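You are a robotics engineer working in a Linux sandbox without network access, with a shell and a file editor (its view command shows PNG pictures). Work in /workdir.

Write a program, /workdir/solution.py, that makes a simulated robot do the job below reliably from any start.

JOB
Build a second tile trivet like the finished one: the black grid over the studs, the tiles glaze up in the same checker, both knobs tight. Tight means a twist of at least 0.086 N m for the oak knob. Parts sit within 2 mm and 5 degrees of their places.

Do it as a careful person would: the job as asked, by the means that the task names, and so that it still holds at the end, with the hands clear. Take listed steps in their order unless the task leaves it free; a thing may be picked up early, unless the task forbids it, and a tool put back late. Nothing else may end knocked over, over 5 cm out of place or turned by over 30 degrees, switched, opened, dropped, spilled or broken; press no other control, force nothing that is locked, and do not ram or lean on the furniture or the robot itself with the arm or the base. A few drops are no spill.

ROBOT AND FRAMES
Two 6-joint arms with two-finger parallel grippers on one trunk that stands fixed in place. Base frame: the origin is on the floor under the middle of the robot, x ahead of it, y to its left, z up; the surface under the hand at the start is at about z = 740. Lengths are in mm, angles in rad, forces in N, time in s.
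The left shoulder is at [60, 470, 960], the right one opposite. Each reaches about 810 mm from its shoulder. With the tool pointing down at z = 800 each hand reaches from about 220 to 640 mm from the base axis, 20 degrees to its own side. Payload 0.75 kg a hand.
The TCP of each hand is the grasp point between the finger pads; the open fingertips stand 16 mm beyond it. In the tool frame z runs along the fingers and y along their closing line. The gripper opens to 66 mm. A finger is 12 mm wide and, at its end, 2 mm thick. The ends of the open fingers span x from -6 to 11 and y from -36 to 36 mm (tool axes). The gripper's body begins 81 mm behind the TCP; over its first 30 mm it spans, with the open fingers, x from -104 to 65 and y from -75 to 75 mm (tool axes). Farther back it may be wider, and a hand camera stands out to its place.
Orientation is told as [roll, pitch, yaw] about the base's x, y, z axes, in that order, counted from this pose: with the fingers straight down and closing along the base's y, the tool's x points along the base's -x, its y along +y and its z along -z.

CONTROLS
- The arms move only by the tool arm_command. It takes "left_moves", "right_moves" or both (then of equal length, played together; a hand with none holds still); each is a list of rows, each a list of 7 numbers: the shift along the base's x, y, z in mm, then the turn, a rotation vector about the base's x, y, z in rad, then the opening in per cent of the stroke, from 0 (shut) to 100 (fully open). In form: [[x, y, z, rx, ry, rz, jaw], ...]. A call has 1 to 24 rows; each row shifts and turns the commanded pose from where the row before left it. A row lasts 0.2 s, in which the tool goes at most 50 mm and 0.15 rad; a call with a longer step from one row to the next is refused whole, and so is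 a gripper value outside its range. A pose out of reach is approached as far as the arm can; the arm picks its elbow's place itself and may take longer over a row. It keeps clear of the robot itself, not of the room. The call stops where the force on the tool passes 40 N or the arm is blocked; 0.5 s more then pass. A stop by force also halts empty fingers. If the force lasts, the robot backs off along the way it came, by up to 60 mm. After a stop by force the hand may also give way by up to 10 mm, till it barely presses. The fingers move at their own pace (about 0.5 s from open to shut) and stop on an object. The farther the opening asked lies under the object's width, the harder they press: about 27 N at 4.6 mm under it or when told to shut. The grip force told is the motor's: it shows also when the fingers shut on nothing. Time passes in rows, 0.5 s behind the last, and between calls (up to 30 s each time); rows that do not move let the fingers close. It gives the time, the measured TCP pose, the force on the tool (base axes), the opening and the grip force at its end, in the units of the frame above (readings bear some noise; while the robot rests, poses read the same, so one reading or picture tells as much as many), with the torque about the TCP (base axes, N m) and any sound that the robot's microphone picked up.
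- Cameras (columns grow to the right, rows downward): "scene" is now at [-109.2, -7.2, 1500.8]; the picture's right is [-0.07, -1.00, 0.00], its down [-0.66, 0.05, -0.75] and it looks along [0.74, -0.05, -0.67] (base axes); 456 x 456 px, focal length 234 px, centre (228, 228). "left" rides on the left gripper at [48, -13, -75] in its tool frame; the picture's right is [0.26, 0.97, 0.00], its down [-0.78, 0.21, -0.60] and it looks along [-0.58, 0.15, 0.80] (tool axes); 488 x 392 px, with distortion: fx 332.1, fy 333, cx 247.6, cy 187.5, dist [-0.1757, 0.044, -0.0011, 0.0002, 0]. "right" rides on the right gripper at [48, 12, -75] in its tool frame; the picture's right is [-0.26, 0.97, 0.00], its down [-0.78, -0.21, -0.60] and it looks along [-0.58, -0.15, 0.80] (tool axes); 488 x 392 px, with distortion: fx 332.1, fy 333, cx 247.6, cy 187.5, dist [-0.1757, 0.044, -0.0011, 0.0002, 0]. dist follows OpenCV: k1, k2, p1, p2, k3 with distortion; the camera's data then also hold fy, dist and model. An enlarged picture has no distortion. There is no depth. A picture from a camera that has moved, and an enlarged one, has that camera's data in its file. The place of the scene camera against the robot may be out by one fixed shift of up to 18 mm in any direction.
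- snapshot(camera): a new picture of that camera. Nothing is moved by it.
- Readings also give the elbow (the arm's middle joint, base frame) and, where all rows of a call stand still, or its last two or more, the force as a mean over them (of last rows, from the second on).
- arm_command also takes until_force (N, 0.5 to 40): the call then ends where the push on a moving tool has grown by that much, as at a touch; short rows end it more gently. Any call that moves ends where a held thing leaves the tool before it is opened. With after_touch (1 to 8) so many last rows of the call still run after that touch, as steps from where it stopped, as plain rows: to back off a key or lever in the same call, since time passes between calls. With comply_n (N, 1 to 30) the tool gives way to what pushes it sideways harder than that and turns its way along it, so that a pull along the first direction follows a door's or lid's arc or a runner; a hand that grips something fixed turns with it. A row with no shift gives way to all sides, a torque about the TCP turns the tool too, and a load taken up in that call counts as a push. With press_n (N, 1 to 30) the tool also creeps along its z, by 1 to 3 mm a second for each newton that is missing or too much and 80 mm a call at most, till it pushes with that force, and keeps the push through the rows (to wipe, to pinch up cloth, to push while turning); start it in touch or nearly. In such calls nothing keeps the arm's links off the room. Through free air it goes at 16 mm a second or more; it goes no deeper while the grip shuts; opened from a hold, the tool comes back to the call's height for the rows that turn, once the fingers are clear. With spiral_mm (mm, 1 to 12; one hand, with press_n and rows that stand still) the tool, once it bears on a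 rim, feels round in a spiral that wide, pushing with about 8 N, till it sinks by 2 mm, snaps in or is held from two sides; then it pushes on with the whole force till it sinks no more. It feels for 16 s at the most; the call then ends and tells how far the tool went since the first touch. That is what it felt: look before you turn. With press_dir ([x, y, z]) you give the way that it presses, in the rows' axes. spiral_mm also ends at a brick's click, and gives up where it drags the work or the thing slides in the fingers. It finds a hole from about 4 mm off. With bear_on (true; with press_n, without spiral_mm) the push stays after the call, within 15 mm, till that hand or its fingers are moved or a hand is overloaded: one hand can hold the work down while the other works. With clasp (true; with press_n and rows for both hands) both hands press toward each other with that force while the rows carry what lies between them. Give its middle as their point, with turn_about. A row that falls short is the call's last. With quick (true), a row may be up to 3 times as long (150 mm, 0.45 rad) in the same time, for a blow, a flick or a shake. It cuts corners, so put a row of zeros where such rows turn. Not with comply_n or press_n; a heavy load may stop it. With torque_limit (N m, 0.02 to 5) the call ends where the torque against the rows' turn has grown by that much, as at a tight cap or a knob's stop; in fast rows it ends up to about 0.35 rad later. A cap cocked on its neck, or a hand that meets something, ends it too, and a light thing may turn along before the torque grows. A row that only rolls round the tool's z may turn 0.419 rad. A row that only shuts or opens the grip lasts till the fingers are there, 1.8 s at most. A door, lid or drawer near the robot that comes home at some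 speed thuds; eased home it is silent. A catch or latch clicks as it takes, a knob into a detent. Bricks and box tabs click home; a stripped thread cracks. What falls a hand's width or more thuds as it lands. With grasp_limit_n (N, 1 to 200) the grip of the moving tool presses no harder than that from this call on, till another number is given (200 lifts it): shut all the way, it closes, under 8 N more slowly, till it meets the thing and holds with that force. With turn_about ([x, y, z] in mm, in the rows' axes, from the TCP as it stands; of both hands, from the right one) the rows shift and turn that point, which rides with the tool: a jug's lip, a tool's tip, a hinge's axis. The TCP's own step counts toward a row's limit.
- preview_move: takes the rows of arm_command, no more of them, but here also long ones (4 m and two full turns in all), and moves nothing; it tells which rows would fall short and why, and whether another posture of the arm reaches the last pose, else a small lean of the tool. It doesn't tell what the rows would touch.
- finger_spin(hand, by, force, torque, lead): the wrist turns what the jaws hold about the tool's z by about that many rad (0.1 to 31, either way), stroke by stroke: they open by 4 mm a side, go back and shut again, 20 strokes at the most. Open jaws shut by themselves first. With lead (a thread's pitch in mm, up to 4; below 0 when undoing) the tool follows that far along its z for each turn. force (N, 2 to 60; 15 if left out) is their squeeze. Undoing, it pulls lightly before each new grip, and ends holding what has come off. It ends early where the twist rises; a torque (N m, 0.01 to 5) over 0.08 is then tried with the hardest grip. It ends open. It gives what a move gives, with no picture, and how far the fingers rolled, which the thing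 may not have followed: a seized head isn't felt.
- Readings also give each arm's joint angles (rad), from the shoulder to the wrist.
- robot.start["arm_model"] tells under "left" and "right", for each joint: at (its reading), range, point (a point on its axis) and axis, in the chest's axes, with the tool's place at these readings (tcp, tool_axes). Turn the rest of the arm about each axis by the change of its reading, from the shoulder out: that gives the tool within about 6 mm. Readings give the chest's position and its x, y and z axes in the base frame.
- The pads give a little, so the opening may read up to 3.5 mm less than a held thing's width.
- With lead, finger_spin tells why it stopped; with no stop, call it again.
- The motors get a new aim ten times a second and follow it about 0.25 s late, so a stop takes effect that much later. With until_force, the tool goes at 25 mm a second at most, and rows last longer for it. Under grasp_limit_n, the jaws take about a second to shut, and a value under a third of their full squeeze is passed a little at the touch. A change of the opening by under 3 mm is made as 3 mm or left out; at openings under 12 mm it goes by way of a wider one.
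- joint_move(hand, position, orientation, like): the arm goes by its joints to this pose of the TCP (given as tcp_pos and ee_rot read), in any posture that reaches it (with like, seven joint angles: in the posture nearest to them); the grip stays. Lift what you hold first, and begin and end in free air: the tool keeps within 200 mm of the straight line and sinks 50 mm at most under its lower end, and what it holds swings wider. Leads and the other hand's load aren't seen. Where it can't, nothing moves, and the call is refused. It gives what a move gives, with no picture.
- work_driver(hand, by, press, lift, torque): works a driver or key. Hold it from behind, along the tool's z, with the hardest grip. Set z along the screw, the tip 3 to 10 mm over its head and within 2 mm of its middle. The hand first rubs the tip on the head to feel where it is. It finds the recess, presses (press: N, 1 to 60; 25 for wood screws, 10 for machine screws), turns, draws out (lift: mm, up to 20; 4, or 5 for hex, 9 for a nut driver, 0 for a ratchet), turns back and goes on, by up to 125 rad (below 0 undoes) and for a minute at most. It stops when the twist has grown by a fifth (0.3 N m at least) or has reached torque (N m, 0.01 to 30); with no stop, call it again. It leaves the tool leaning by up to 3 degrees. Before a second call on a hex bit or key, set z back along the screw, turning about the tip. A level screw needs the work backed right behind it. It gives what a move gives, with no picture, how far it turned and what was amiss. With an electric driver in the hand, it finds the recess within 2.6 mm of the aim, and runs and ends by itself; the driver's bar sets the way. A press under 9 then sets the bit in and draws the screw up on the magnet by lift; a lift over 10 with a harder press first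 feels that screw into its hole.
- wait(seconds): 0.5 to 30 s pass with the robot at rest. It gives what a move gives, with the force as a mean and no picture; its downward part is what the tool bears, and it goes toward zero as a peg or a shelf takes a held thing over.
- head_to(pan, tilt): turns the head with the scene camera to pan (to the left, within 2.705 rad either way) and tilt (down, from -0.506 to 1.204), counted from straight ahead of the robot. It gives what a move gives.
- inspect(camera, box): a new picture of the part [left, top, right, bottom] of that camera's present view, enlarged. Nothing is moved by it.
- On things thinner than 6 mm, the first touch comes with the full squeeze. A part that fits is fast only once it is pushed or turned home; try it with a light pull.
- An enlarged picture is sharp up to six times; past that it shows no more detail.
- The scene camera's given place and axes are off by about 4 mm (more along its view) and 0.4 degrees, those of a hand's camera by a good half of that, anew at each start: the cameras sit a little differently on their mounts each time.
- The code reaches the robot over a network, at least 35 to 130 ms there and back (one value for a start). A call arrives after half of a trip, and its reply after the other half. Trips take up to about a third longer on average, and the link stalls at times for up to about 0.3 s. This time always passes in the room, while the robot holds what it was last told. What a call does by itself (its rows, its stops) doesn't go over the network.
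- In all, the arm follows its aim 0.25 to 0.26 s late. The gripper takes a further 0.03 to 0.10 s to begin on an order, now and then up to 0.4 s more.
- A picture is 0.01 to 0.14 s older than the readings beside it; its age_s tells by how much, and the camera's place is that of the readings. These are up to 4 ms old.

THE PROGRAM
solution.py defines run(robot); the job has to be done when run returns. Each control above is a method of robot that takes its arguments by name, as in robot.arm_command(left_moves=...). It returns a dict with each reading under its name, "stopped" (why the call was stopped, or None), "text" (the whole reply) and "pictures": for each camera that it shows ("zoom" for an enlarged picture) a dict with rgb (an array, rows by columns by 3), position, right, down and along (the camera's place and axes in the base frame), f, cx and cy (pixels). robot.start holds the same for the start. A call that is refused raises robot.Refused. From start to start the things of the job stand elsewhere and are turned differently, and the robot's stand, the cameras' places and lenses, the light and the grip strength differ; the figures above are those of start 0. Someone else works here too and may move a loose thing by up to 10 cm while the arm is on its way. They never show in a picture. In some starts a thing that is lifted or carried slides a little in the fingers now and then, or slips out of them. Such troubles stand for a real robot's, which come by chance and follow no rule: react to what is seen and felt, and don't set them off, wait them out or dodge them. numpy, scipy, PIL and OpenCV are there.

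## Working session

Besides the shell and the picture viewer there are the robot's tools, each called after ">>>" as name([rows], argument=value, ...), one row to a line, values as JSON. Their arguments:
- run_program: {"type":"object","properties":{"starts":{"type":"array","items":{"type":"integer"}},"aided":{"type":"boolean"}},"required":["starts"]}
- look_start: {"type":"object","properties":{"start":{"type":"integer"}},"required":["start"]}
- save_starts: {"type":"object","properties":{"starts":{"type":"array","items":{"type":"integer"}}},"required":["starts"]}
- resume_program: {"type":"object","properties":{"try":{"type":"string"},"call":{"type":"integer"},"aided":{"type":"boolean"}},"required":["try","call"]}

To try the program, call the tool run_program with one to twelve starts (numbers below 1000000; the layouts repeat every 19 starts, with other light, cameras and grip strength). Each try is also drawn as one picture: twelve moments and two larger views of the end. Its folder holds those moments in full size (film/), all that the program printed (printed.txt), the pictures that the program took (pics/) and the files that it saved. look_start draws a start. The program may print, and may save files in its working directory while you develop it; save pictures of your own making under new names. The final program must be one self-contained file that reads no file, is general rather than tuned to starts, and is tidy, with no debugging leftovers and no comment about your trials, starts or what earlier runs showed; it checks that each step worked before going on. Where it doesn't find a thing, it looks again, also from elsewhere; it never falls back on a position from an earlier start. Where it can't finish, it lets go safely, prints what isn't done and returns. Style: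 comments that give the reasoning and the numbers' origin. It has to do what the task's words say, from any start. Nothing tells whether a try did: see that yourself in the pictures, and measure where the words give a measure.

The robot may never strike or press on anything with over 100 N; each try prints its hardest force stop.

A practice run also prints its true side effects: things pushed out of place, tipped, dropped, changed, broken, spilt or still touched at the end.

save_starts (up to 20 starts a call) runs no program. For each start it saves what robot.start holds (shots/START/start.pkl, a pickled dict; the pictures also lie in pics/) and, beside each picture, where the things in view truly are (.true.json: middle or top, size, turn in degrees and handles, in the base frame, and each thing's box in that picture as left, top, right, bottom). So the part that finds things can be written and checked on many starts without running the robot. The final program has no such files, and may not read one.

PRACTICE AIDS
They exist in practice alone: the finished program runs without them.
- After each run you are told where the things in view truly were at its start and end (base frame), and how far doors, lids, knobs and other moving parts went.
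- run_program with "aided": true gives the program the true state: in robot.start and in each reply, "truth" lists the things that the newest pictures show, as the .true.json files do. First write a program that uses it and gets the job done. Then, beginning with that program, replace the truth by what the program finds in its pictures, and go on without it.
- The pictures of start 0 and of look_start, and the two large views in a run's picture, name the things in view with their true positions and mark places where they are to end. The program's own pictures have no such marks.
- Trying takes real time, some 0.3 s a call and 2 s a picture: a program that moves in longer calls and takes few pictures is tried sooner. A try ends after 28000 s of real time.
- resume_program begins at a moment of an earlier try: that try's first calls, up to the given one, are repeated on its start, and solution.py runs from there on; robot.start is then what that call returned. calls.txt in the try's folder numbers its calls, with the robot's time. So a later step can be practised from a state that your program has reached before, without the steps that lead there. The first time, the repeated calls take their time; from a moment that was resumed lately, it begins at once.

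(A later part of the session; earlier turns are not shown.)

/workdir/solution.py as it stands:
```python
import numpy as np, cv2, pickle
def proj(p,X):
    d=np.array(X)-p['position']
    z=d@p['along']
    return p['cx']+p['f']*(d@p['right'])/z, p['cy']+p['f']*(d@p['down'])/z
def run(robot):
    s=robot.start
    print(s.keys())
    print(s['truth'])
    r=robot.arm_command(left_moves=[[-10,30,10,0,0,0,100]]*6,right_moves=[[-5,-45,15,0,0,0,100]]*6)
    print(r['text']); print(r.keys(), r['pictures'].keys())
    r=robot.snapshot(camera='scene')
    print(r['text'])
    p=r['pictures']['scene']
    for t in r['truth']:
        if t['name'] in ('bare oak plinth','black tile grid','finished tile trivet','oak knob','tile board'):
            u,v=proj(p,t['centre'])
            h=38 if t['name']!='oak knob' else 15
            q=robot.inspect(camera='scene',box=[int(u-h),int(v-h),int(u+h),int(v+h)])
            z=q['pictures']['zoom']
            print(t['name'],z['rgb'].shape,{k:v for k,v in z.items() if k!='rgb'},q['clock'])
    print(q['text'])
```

>>> run_program(starts=[18], aided=true)

```text
start 18: the program crashed; ended at 2 s after 3 calls; force stops 0; side effects: none; picture: runs/003_start18/film.png
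truly, at the start (base frame, mm): bare oak plinth middle [393.0, 19.0, 758.0], turned -86.0 degrees; black tile grid middle [376.0, -298.0, 764.0], turned -93.0 degrees; green tile middle [326.0, 379.0, 756.0], turned -94.0 degrees; cream tile middle [326.0, 231.0, 756.0], turned -89.0 degrees; green tile middle [326.0, 305.0, 756.0], turned -87.0 degrees; cream tile middle [400.0, 231.0, 756.0], turned -86.0 degrees; green tile middle [400.0, 379.0, 756.0], turned -91.0 degrees; cream tile middle [400.0, 305.0, 756.0], turned -93.0 degrees; green tile middle [474.0, 305.0, 756.0], turned -90.0 degrees; cream tile middle [474.0, 231.0, 756.0], turned -92.0 degrees; green tile middle [474.0, 379.0, 756.0], turned -88.0 degrees; oak knob middle [278.0, -497.0, 756.0], turned -13.0 degrees; oak knob middle [442.0, -433.0, 765.0], turned -93.0 degrees; tile board middle [400.0, 305.0, 744.0], turned -90.0 degrees; grid board middle [376.0, -298.0, 750.0], turned -93.0 degrees
truly, at the end (base frame, mm): bare oak plinth middle [393.0, 19.0, 758.0], turned -86.0 degrees; black tile grid middle [376.0, -298.0, 764.0], turned -93.0 degrees; green tile middle [326.0, 379.0, 756.0], turned -94.0 degrees; cream tile middle [326.0, 231.0, 756.0], turned -89.0 degrees; green tile middle [326.0, 305.0, 756.0], turned -87.0 degrees; cream tile middle [400.0, 231.0, 756.0], turned -86.0 degrees; green tile middle [400.0, 379.0, 756.0], turned -91.0 degrees; cream tile middle [400.0, 305.0, 756.0], turned -93.0 degrees; green tile middle [474.0, 305.0, 756.0], turned -90.0 degrees; cream tile middle [474.0, 231.0, 756.0], turned -92.0 degrees; green tile middle [474.0, 379.0, 756.0], turned -88.0 degrees; oak knob middle [278.0, -497.0, 756.0], turned -13.0 degrees; oak knob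 middle [442.0, -433.0, 765.0], turned -93.0 degrees; tile board middle [400.0, 305.0, 744.0], turned -90.0 degrees; grid board middle [376.0, -298.0, 750.0], turned -93.0 degrees
 [474.0, 379.0, 756.0], 'size': [40.0, 40.0, 14.0], 'yaw': -88.0, 'tilt': 0, 'foot_top_z': [749.0, 763.0]}, {'name': 'oak knob', 'centre': [278.0, -497.0, 756.0], 'size': [30.0, 30.0, 33.0], 'yaw': -13.0, 'tilt': 169, 'foot_top_z': [736.0, 776.0]}, {'name': 'oak knob', 'centre': [442.0, -433.0, 765.0], 'size': [30.0, 30.0, 33.0], 'yaw': -93.0, 'tilt': 0, 'foot_top_z': [749.0, 782.0]}, {'name': 'tile board', 'centre': [400.0, 305.0, 744.0], 'size': [220.0, 220.0, 9.0], 'yaw': -90.0, 'tilt': 0, 'foot_top_z': [740.0, 749.0]}, {'name': 'grid board', 'centre': [376.0, -298.0, 750.0], 'size': [300.0, 190.0, 21.0], 'yaw': -93.0, 'tilt': 0, 'foot_top_z': [740.0, 761.0]}]
clock: 1.8
left_tcp_pos: [280.6, 425.6, 1137.0]
left_ee_rot: [0.002, 0.003, -0.002]
left_ft_force: [5.7, -0.7, 5.8]
left_moment: [-0.13, -0.24, -0.04]
left_width: 66.0
left_gripper_force: 0.0
left_joint angles: [0.199, -0.407, 0.0, 1.716, 0.0, 1.836, 0.197]
left_elbow: [-3.2, 482.8, 1259.1]
right_tcp_pos: [247.3, -350.1, 1152.6]
right_ee_rot: [-0.004, 0.007, 0.004]
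right_ft_force: [5.5, 3.2, 5.7]
right_moment: [0.03, -0.18, -0.03]
right_width: 66.0
right_gripper_force: 0.0
right_joint angles: [0.569, -0.398, 0.0, 1.655, 0.002, 1.894, 0.565]
right_elbow: [8.1, -502.9, 1260.0]
left joints allow a turn about the tool's z of: [3.142, -2.793]
right joints allow a turn about the tool's z of: [2.443, -3.491]
chest position: [0.0, 0.0, 960.0]
chest axes: [[1.0, 0.0, 0.0], [0.0, 1.0, 0.0], [0.0, 0.0, 1.0]]
head pan, tilt: [-0.099, 1.042]
dict_keys(['stopped', 'text', 'clock', 'left_tcp_pos', 'left_ee_rot', 'left_ft_force', 'left_moment', 'left_width', 'left_gripper_force', 'left_joint angles', 'left_elbow', 'right_tcp_pos', 'right_ee_rot', 'right_ft_force', 'right_moment', 'right_width', 'right_gripper_force', 'right_joint angles', 'right_elbow', "left joints allow a turn about the tool's z of", "right joints allow a turn about the tool's z of", 'chest position', 'chest axes', 'head pan, tilt', 'truth', 'pictures']) dict_keys([])
taken
Traceback (most recent call last):
  File "solution.py", line 21, in run
    print(t['name'],z['rgb'].shape,{k:v for k,v in z.items() if k!='rgb'},q['clock'])
                                                                          ~^^^^^^^^^
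KeyError: 'clock'
```

```bash
cd /workdir; sed -i "s/,q\['clock'\])/,q.keys())/; /print(s\['truth'\])/d; s/print(r\['text'\]); print(r.keys(), r\['pictures'\].keys())//" solution.py; cat runs/003_start18/calls.txt; ls runs/003_start18 runs/003_start18/*/
```

```text
1 1.8 s arm_command
2 1.9 s snapshot
3 2.1 s inspect
runs/003_start18:
calls.txt
film
film.png
pics
printed.txt
solution.py

runs/003_start18/film/:
00_0s.png
01_0s.png
02_0s.png
03_2s.png
04_2s.png
05_2s.png
06_2s.png
07_2s.png
08_2s.png
09_2s.png
10_2s.png
11_2s.png

runs/003_start18/pics/:
000_left.json
000_left.png
000_right.json
000_right.png
000_scene.json
000_scene.png
002_scene.json
002_scene.png
003_zoom.json
003_zoom.png
```

>>> run_program(starts=[18], aided=true)

```text
start 18: the program ran to its end; ended at 3 s after 7 calls; force stops 0; side effects: none; picture: runs/004_start18/film.png
truly, at the start (base frame, mm): bare oak plinth middle [393.0, 19.0, 758.0], turned -86.0 degrees; black tile grid middle [376.0, -298.0, 764.0], turned -93.0 degrees; green tile middle [326.0, 379.0, 756.0], turned -94.0 degrees; cream tile middle [326.0, 231.0, 756.0], turned -89.0 degrees; green tile middle [326.0, 305.0, 756.0], turned -87.0 degrees; cream tile middle [400.0, 231.0, 756.0], turned -86.0 degrees; green tile middle [400.0, 379.0, 756.0], turned -91.0 degrees; cream tile middle [400.0, 305.0, 756.0], turned -93.0 degrees; green tile middle [474.0, 305.0, 756.0], turned -90.0 degrees; cream tile middle [474.0, 231.0, 756.0], turned -92.0 degrees; green tile middle [474.0, 379.0, 756.0], turned -88.0 degrees; oak knob middle [278.0, -497.0, 756.0], turned -13.0 degrees; oak knob middle [442.0, -433.0, 765.0], turned -93.0 degrees; tile board middle [400.0, 305.0, 744.0],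 turned -90.0 degrees; grid board middle [376.0, -298.0, 750.0], turned -93.0 degrees
truly, at the end (base frame, mm): bare oak plinth middle [393.0, 19.0, 758.0], turned -86.0 degrees; black tile grid middle [376.0, -298.0, 764.0], turned -93.0 degrees; green tile middle [326.0, 379.0, 756.0], turned -94.0 degrees; cream tile middle [326.0, 231.0, 756.0], turned -89.0 degrees; green tile middle [326.0, 305.0, 756.0], turned -87.0 degrees; cream tile middle [400.0, 231.0, 756.0], turned -86.0 degrees; green tile middle [400.0, 379.0, 756.0], turned -91.0 degrees; cream tile middle [400.0, 305.0, 756.0], turned -93.0 degrees; green tile middle [474.0, 305.0, 756.0], turned -90.0 degrees; cream tile middle [474.0, 231.0, 756.0], turned -92.0 degrees; green tile middle [474.0, 379.0, 756.0], turned -88.0 degrees; oak knob middle [278.0, -497.0, 756.0], turned -13.0 degrees; oak knob middle [442.0, -433.0, 765.0], turned -93.0 degrees; tile board middle [400.0, 305.0, 744.0], turned -90.0 degrees; grid board middle [376.0, -298.0, 750.0], turned -93.0 degrees
dict_keys(['stopped', 'text', 'clock', 'left_tcp_pos', 'left_ee_rot', 'left_ft_force', 'left_moment', 'left_width', 'left_gripper_force', 'left_joint angles', 'left_elbow', 'right_tcp_pos', 'right_ee_rot', 'right_ft_force', 'right_moment', 'right_width', 'right_gripper_force', 'right_joint angles', 'right_elbow', 'chest position', 'chest axes', 'head pan, tilt', 'truth', 'pictures', 'arm_model'])
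taken
bare oak plinth (456, 456, 3) {'position': array([-130.8,   -7.7, 1473.3]), 'right': array([-0.1001, -0.995 ,  0.    ]), 'down': array([-0.8593,  0.0864, -0.5041]), 'along': array([ 0.5016, -0.0504, -0.8636]), 'f': 1209.4, 'cx': 342.0, 'cy': 348.0, 'age_s': 0.071} dict_keys(['stopped', 'text', '6.00 times; it has an f, cx and cy of its own', 'truth', 'pictures'])
black tile grid (456, 456, 3) {'position': array([-130.8,   -7.7, 1473.3]), 'right': array([-0.1001, -0.995 ,  0.    ]), 'down': array([-0.8593,  0.0864, -0.5041]), 'along': array([ 0.5016, -0.0504, -0.8636]), 'f': 1209.4, 'cx': -96.0, 'cy': 372.0, 'age_s': 0.078} dict_keys(['stopped', 'text', '6.00 times; it has an f, cx and cy of its own', 'truth', 'pictures'])
oak knob (456, 456, 3) {'position': array([-130.8,   -7.7, 1473.3]), 'right': array([-0.1001, -0.995 ,  0.    ]), 'down': array([-0.8593,  0.0864, -0.5041]), 'along': array([ 0.5016, -0.0504, -0.8636]), 'f': 3063.8, 'cx': -1368.0, 'cy': 349.6, 'age_s': 0.094} dict_keys(['stopped', 'text', '15.20 times; it has an f, cx and cy of its own', 'truth', 'pictures'])
oak knob (456, 456, 3) {'position': array([-130.8,   -7.7, 1473.3]), 'right': array([-0.1001, -0.995 ,  0.    ]), 'down': array([-0.8593,  0.0864, -0.5041]), 'along': array([ 0.5016, -0.0504, -0.8636]), 'f': 3063.8, 'cx': -988.0, 'cy': 805.6, 'age_s': 0.078} dict_keys(['stopped', 'text', '15.20 times; it has an f, cx and cy of its own', 'truth', 'pictures'])
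tile board (456, 456, 3) {'position': array([-130.8,   -7.7, 1473.3]), 'right': array([-0.1001, -0.995 ,  0.    ]), 'down': array([-0.8593,  0.0864, -0.5041]), 'along': array([ 0.5016, -0.0504, -0.8636]), 'f': 1209.4, 'cx': 732.0, 'cy': 318.0, 'age_s': 0.094} dict_keys(['stopped', 'text', '6.00 times; it has an f, cx and cy of its own', 'truth', 'pictures'])
6.00 times; it has an f, cx and cy of its own
```

```bash
cd /workdir; cat > mont.py <<'E'
import sys,cv2,numpy as np,os
# usage: mont.py out cols scale files...
out,cols,sc=sys.argv[1],int(sys.argv[2]),float(sys.argv[3])
ims=[]
for f in sys.argv[4:]:
    im=cv2.imread(f)
    if sc!=1: im=cv2.resize(im,None,fx=sc,fy=sc,interpolation=cv2.INTER_AREA if sc<1 else cv2.INTER_CUBIC)
    cv2.putText(im,os.path.basename(f)[:-4],(4,14),0,0.5,(0,0,255),1)
    ims.append(im)
H=max(i.shape[0] for i in ims);W=max(i.shape[1] for i in ims)
ims=[cv2.copyMakeBorder(i,0,H-i.shape[0],0,W-i.shape[1],0) for i in ims]
while len(ims)%cols: ims.append(ims[0]*0)
cv2.imwrite(out,np.vstack([np.hstack(ims[i:i+cols]) for i in range(0,len(ims),cols)]))
E
python3 mont.py v/a.png 3 1 runs/004_start18/pics/00[2-7]*.png
```

```text
(no output)
```

View /workdir/v/a.png

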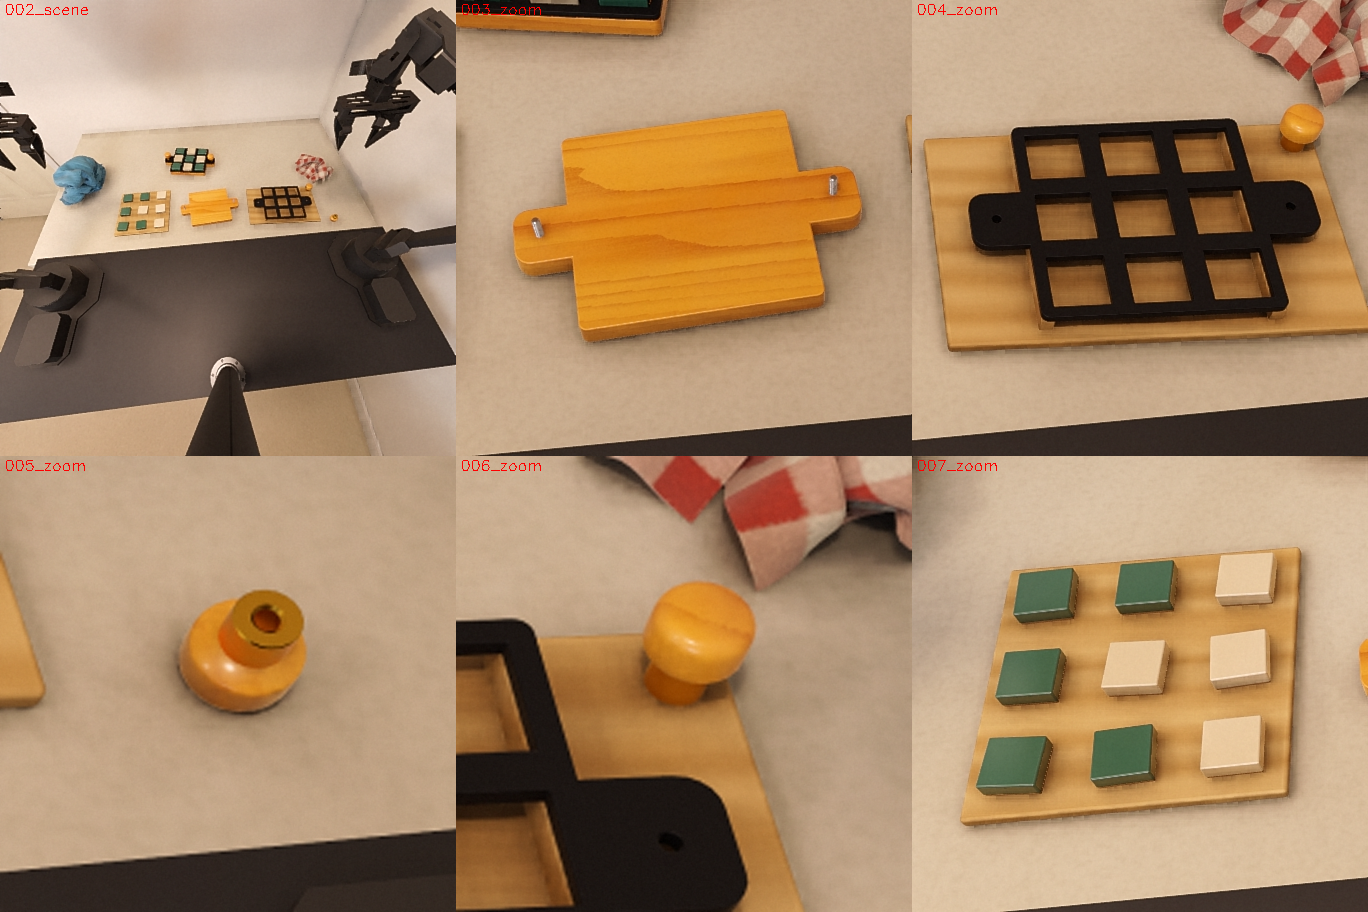

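View /workdir/runs/004_start18/film.png

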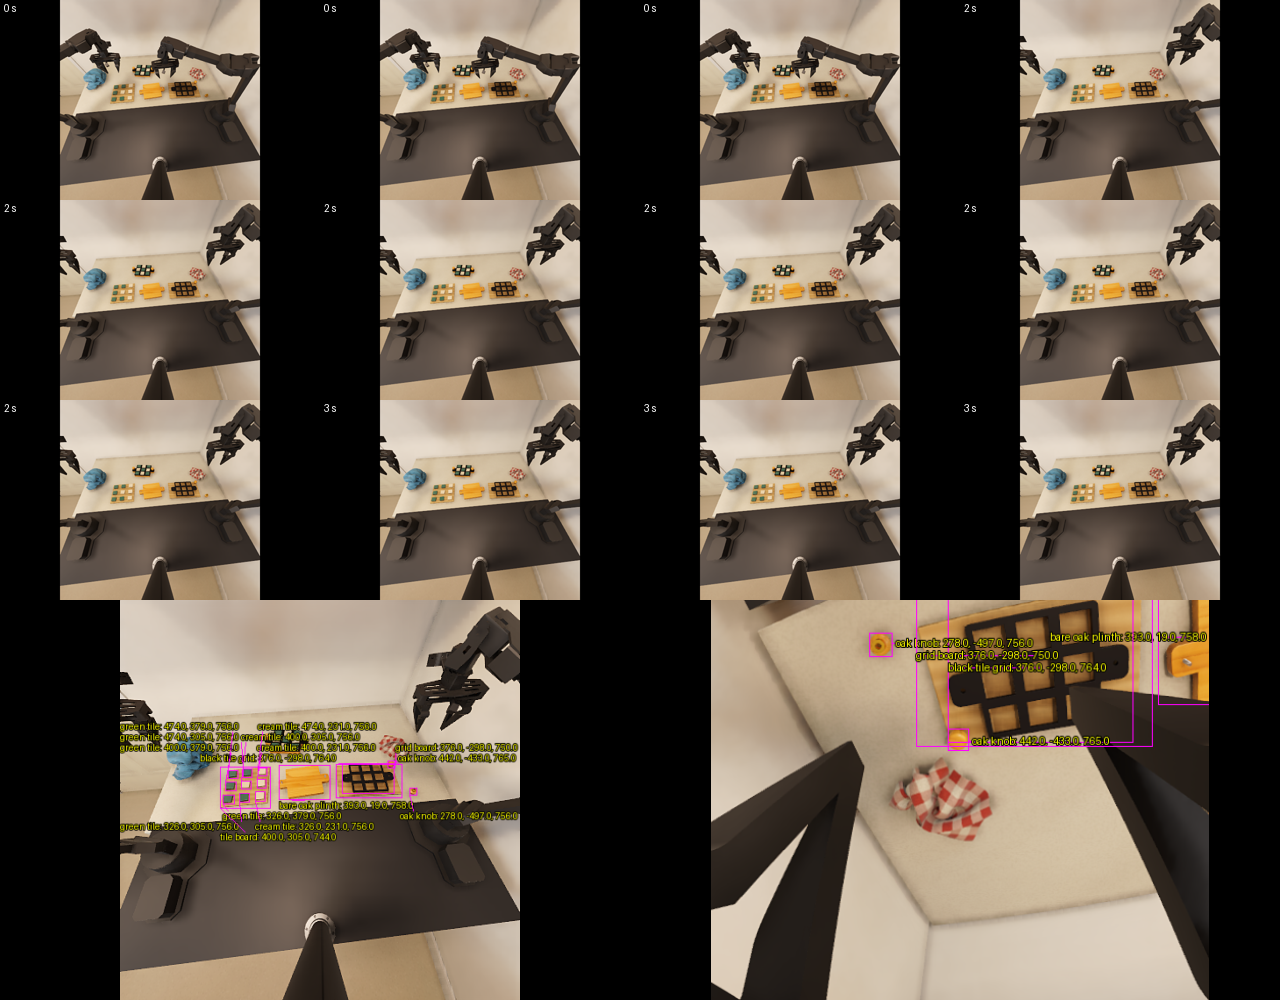

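```bash
cd /workdir; cat > reach.py <<'E'
import json,numpy as np
for s in range(19):
    T={}
    for c in ('scene','left','right'):
      for x in json.load(open(f'shots/{s}/pics/000_{c}.true.json'))['things']:
        T[(x['name'],tuple(x.get('centre',[0])))]=x
    T=list(T.values())
    P=[x for x in T if 'plinth' in x['name']][0]
    c=np.array(P['centre'][:2]);a=np.radians(P['yaw']);u=np.array([np.cos(a),np.sin(a)]);v=np.array([-u[1],u[0]])
    L=np.array([60,470]);R=np.array([60,-470])
    d=lambda p,S:int(np.linalg.norm(p-S))
    pk=[c+56*i*u+56*j*v for i in(-1,0,1) for j in(-1,0,1)]
    tl=[np.array(x['centre'][:2]) for x in T if x['name'] in('green tile','cream tile')]
    kn=[np.array(x['centre'][:2]) for x in T if 'knob' in x['name']]
    F=[x for x in T if 'finished' in x['name']]
    print(s,c,P['yaw'],'ctr L/R',d(c,L),d(c,R),'studs',[(d(c+k*108*u,L),d(c+k*108*u,R)) for k in(-1,1)],'pocketsL',min(d(p,L) for p in pk),max(d(p,L) for p in pk),'tiles',min(d(p,L) for p in tl),max(d(p,L) for p in tl),'knobs',[d(k,R) for k in kn],[ (f['centre'],f['yaw']) for f in F])
E
python3 reach.py
```

```text
0 [530.  25.] -90.0 ctr L/R 647 682 studs [(578, 764), (725, 608)] pocketsL 568 726 tiles 406 604 knobs [313, 405] [([788.0, 142.0, 769.0], -84.0)]
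1 [480.  20.] -98.0 ctr L/R 615 645 studs [(554, 738), (688, 557)] pocketsL 536 694 tiles 377 566 knobs [346, 280] []
2 [494. -73.] -89.0 ctr L/R 695 588 studs [(613, 664), (783, 522)] pocketsL 616 773 tiles 363 603 knobs [256, 429] []
3 [432. -78.] 135.0 ctr L/R 662 540 studs [(768, 548), (556, 553)] pocketsL 598 729 tiles 364 570 knobs [306, 404] []
4 [473. -17.] -38.0 ctr L/R 638 613 studs [(533, 614), (744, 630)] pocketsL 573 706 tiles 356 557 knobs [301, 261] []
5 [428.  23.] 162.0 ctr L/R 578 615 studs [(672, 657), (491, 589)] pocketsL 501 656 tiles 297 558 knobs [259, 435] []
6 [427.  39.] 147.0 ctr L/R 566 627 studs [(670, 641), (463, 631)] pocketsL 497 636 tiles 328 562 knobs [237, 340] []
7 [457.  83.] -173.0 ctr L/R 554 680 studs [(627, 758), (494, 612)] pocketsL 475 633 tiles 281 513 knobs [286, 404] []
8 [446.  62.] 9.0 ctr L/R 561 657 studs [(508, 585), (629, 737)] pocketsL 484 639 tiles 316 533 knobs [242, 409] []
9 [484.  72.] -86.0 ctr L/R 581 688 studs [(507, 771), (664, 612)] pocketsL 502 660 tiles 327 558 knobs [279, 386] []
10 [470.  74.] -2.0 ctr L/R 570 681 studs [(495, 625), (654, 748)] pocketsL 490 649 tiles 319 539 knobs [322, 277] []
11 [450.  78.] -93.0 ctr L/R 552 672 studs [(487, 765), (630, 584)] pocketsL 473 632 tiles 340 507 knobs [289, 417] []
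12 [488.  83.] -13.0 ctr L/R 577 699 studs [(485, 661), (673, 750)] pocketsL 501 653 tiles 369 538 knobs [325, 350] []
13 [437.  59.] 166.0 ctr L/R 557 649 studs [(650, 696), (471, 618)] pocketsL 480 635 tiles 318 501 knobs [298, 303] []
14 [438.  15.] 11.0 ctr L/R 591 614 studs [(547, 538), (650, 699)] pocketsL 515 667 tiles 332 550 knobs [245, 381] []
15 [472.  25.] 0.0 ctr L/R 606 644 studs [(538, 580), (684, 717)] pocketsL 527 685 tiles 392 589 knobs [313, 467] []
16 [437.  62.] -15.0 ctr L/R 555 652 studs [(467, 622), (649, 696)] pocketsL 478 632 tiles 329 512 knobs [322, 442] []
17 [532. -66.] -86.0 ctr L/R 714 621 studs [(631, 691), (802, 563)] pocketsL 635 792 tiles 435 634 knobs [346, 402] []
18 [393.  19.] -86.0 ctr L/R 560 591 studs [(473, 679), (654, 511)] pocketsL 483 638 tiles 281 478 knobs [219, 383] []
```

```bash
cd /workdir; mkdir -p dev; cat > dev/base.py <<'E'
import numpy as np, cv2, pickle
from scipy.spatial.transform import Rotation as Rot
R0=np.diag([-1.,1,-1])
def rpy(r,p,y): return Rot.from_euler('xyz',[r,p,y]).as_matrix()@R0
def rv(v): return Rot.from_rotvec(v).as_matrix()
def lg(R): return Rot.from_matrix(R).as_rotvec()
def proj(p,X):
    d=np.array(X)-p['position']
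    z=d@p['along']
    return p['cx']+p['f']*(d@p['right'])/z, p['cy']+p['f']*(d@p['down'])/z
class B:
    def __init__(s,robot):
        s.r=robot; s.last=robot.start; s.log=[]
        s.cmd={h:s.pose(h) for h in('left','right')}; s.jaw={'left':100,'right':100}
    def pose(s,h): return np.array(s.last[h+'_tcp_pos']),rpy(*s.last[h+'_ee_rot'])
    def go(s,h,p,R=None,jaw=None,step=45,**k):
        p0,Ra=s.cmd[h]; p=np.array(p,float); R=Ra if R is None else R
        if jaw is not None: s.jaw[h]=jaw
        w=lg(R@Ra.T); n=max(1,int(np.ceil(max(np.linalg.norm(p-p0)/step,np.linalg.norm(w)/0.14))))
        row=list((p-p0)/n)+list(w/n)+[s.jaw[h]]
        while n>0:
            s.last=s.r.arm_command(**{h+'_moves':[row]*min(n,24)},**k); n-=24
        s.cmd[h]=(p,R)
        return s.last
    def show(s,h,tag=''):
        p,R=s.pose(h); l=s.last
        print(tag,h,'t',l['clock'],'pos',p,'err',np.round(p-s.cmd[h][0],1),'rerr',np.round(np.degrees(lg(R@s.cmd[h][1].T)),2),'F',l[h+'_ft_force'],'M',l[h+'_moment'],'w',l[h+'_width'],l[h+'_gripper_force'],l['stopped'] or '')
    def snap(s,cam,tag,box=None):
        q=s.r.snapshot(camera=cam) if box is None else s.r.inspect(camera=cam,box=[int(b) for b in box])
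        p=list(q['pictures'].values())[0]
        s.log.append(dict(tag=tag,cam=cam,pic=p,read={k:v for k,v in s.last.items() if k not in('pictures','text','truth','arm_model')},truth=q.get('truth')))
        return p
    def save(s): pickle.dump(s.log,open('log.pkl','wb'))
E
cat > dev/e1.py <<'E'
def run(robot):
    b=B(robot)
    b.go('left',[250,470,1100],rpy(0,0,0)); b.show('left')
    b.go('right',[300,-450,1100],rpy(0,0,0)); b.show('right')
    p=b.snap('scene','s')
    for X in ([393,19,758],[376,-298,764],[650,100,770]):
        u,v=proj(p,X); b.snap('scene','z',[u-38,v-38,u+38,v+38])
    # grid
    for P,R in (([380,-298,900],rpy(0,0.6,0)),([376,-298,830],rpy(0,0,0)),([376,-190,810],rpy(0,0,0)),([442,-433,810],rpy(0,0,0)),([390,-89,810],rpy(0,0,0))):
        b.go('right',P,R); b.show('right')
        b.snap('right','g')
        b.snap('right','gz',[122,0,366,196])
    b.go('right',[390,-89,900]);b.go('right',[350,-200,950],rpy(0,0,0))
    b.go('left',[400,305,810],rpy(0,0,0)); b.show('left'); b.snap('left','t'); b.snap('left','tz',[122,0,366,196])
    b.go('left',[400,305,950]); b.go('left',[350,100,950],rpy(0,0,np.pi/2)); b.show('left')
    b.go('right',[350,-150,950],rpy(0,0,0)); b.show('right')
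    p=b.snap('scene','s')
    for h in('left','right'):
        u,v=proj(p,b.pose(h)[0]+[0,0,70]); b.snap('scene','z',[u-45,v-45,u+45,v+45])
    b.save()
E
cat dev/base.py dev/e1.py > solution.py
```

```text
(no output)
```

>>> run_program(starts=[18], aided=true)

```text
start 18: the program ran to its end; ended at 26 s after 32 calls; force stops 0; side effects: none; picture: runs/005_start18/film.png
truly, at the start (base frame, mm): bare oak plinth middle [393.0, 19.0, 758.0], turned -86.0 degrees; black tile grid middle [376.0, -298.0, 764.0], turned -93.0 degrees; green tile middle [326.0, 379.0, 756.0], turned -94.0 degrees; cream tile middle [326.0, 231.0, 756.0], turned -89.0 degrees; green tile middle [326.0, 305.0, 756.0], turned -87.0 degrees; cream tile middle [400.0, 231.0, 756.0], turned -86.0 degrees; green tile middle [400.0, 379.0, 756.0], turned -91.0 degrees; cream tile middle [400.0, 305.0, 756.0], turned -93.0 degrees; green tile middle [474.0, 305.0, 756.0], turned -90.0 degrees; cream tile middle [474.0, 231.0, 756.0], turned -92.0 degrees; green tile middle [474.0, 379.0, 756.0], turned -88.0 degrees; oak knob middle [278.0, -497.0, 756.0], turned -13.0 degrees; oak knob middle [442.0, -433.0, 765.0], turned -93.0 degrees; tile board middle [400.0, 305.0, 744.0], turned -90.0 degrees; grid board middle [376.0, -298.0, 750.0], turned -93.0 degrees
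truly, at the end (base frame, mm): bare oak plinth middle [393.0, 19.0, 758.0], turned -86.0 degrees; black tile grid middle [376.0, -298.0, 764.0], turned -93.0 degrees; green tile middle [326.0, 379.0, 756.0], turned -94.0 degrees; cream tile middle [326.0, 231.0, 756.0], turned -89.0 degrees; green tile middle [326.0, 305.0, 756.0], turned -87.0 degrees; cream tile middle [400.0, 231.0, 756.0], turned -86.0 degrees; green tile middle [400.0, 379.0, 756.0], turned -91.0 degrees; cream tile middle [400.0, 305.0, 756.0], turned -93.0 degrees; green tile middle [474.0, 305.0, 756.0], turned -90.0 degrees; cream tile middle [474.0, 231.0, 756.0], turned -92.0 degrees; green tile middle [474.0, 379.0, 756.0], turned -88.0 degrees; oak knob middle [278.0, -497.0, 756.0], turned -13.0 degrees; oak knob middle [442.0, -433.0, 765.0], turned -93.0 degrees; grid board middle [376.0, -298.0, 750.0], turned -93.0 degrees; tile board middle [400.0, 305.0, 744.0], turned -90.0 degrees; finished tile trivet middle [685.0, 102.0, 769.0], turned -99.0 degrees
 left t 1.8 pos [ 253.5  469.9 1104.3] err [ 3.5 -0.1  4.3] rerr [-0.4  -0.29  0.17] F [5.0, 0.9, 5.1] M [0.08, -0.27, -0.01] w 66.0 0.0 
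 right t 4.3 pos [ 301.3 -450.3 1105.6] err [ 1.3 -0.3  5.6] rerr [ 0.69  0.11 -0.  ] F [6.9, 0.2, 3.7] M [-0.06, -0.28, -0.04] w 66.0 0.0 
 right t 6.8 pos [ 376.3 -302.5  904.9] err [-3.7 -4.5  4.9] rerr [ 0.33 -0.11 -0.34] F [-10.5, -4.1, -1.0] M [-0.03, -0.17, 0.02] w 66.0 0.1 
 right t 8.7 pos [ 372.4 -300.1  829.3] err [-3.6 -2.1 -0.7] rerr [ 0.29  1.2  -0.  ] F [8.5, 5.6, -4.6] M [0.0, 0.09, -0.05] w 66.0 0.0 
 right t 10.3 pos [ 371.3 -194.8  812.2] err [-4.7 -4.8  2.2] rerr [0.69 0.23 0.17] F [-6.9, -6.3, 2.0] M [0.14, -0.13, -0.01] w 66.0 0.1 
 right t 12.4 pos [ 435.5 -436.   808.7] err [-6.5 -3.  -1.3] rerr [ 0.69  0.86 -0.23] F [-4.6, -0.6, -1.6] M [-0.05, -0.16, 0.06] w 66.0 0.1 
 right t 15.0 pos [384.6 -92.9 809.6] err [-5.4 -3.9 -0.4] rerr [0.29 0.12 0.4 ] F [-7.8, -8.7, 1.2] M [0.12, -0.05, -0.02] w 66.0 0.1 
 left t 20.0 pos [393.2 308.1 811.5] err [-6.8  3.1  1.5] rerr [ 0.    0.57 -0.11] F [-7.1, 4.4, 3.1] M [0.13, 0.23, -0.06] w 66.0 0.0 
 left t 24.8 pos [347.5 102.3 948.9] err [-2.5  2.3 -1.1] rerr [ 1.37 -0.12 -0.39] F [-7.7, 10.1, -2.1] M [-0.3, -0.11, -0.04] w 66.0 0.1 
 right t 25.8 pos [ 345.5 -154.4  951.1] err [-4.5 -4.4  1.1] rerr [0.29 0.   0.17] F [-6.4, -7.9, -1.8] M [0.17, -0.09, 0.02] w 66.0 0.1
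```

```bash
cd /workdir; ls runs/005_start18 runs/005_start18/pics | tr '\n' ' '; python3 mont.py v/a.png 4 1 $(ls runs/005_start18/pics/*.png | grep -v 000_ | sed -n 4,19p)
```

```text
runs/005_start18: calls.txt film film.png log.pkl pics printed.txt solution.py  runs/005_start18/pics: 000_left.json 000_left.png 000_right.json 000_right.png 000_scene.json 000_scene.png 003_scene.json 003_scene.png 004_zoom.json 004_zoom.png 005_zoom.json 005_zoom.png 006_zoom.json 006_zoom.png 008_right.json 008_right.png 009_zoom.json 009_zoom.png 011_right.json 011_right.png 012_zoom.json 012_zoom.png 015_right.json 015_right.png 016_zoom.json 016_zoom.png 018_right.json 018_right.png 019_zoom.json 019_zoom.png 021_right.json 021_right.png 022_zoom.json 022_zoom.png 027_left.json 027_left.png 028_zoom.json 028_zoom.png 033_scene.json 033_scene.png 034_zoom.json 034_zoom.png 035_zoom.json 035_zoom.png 
```

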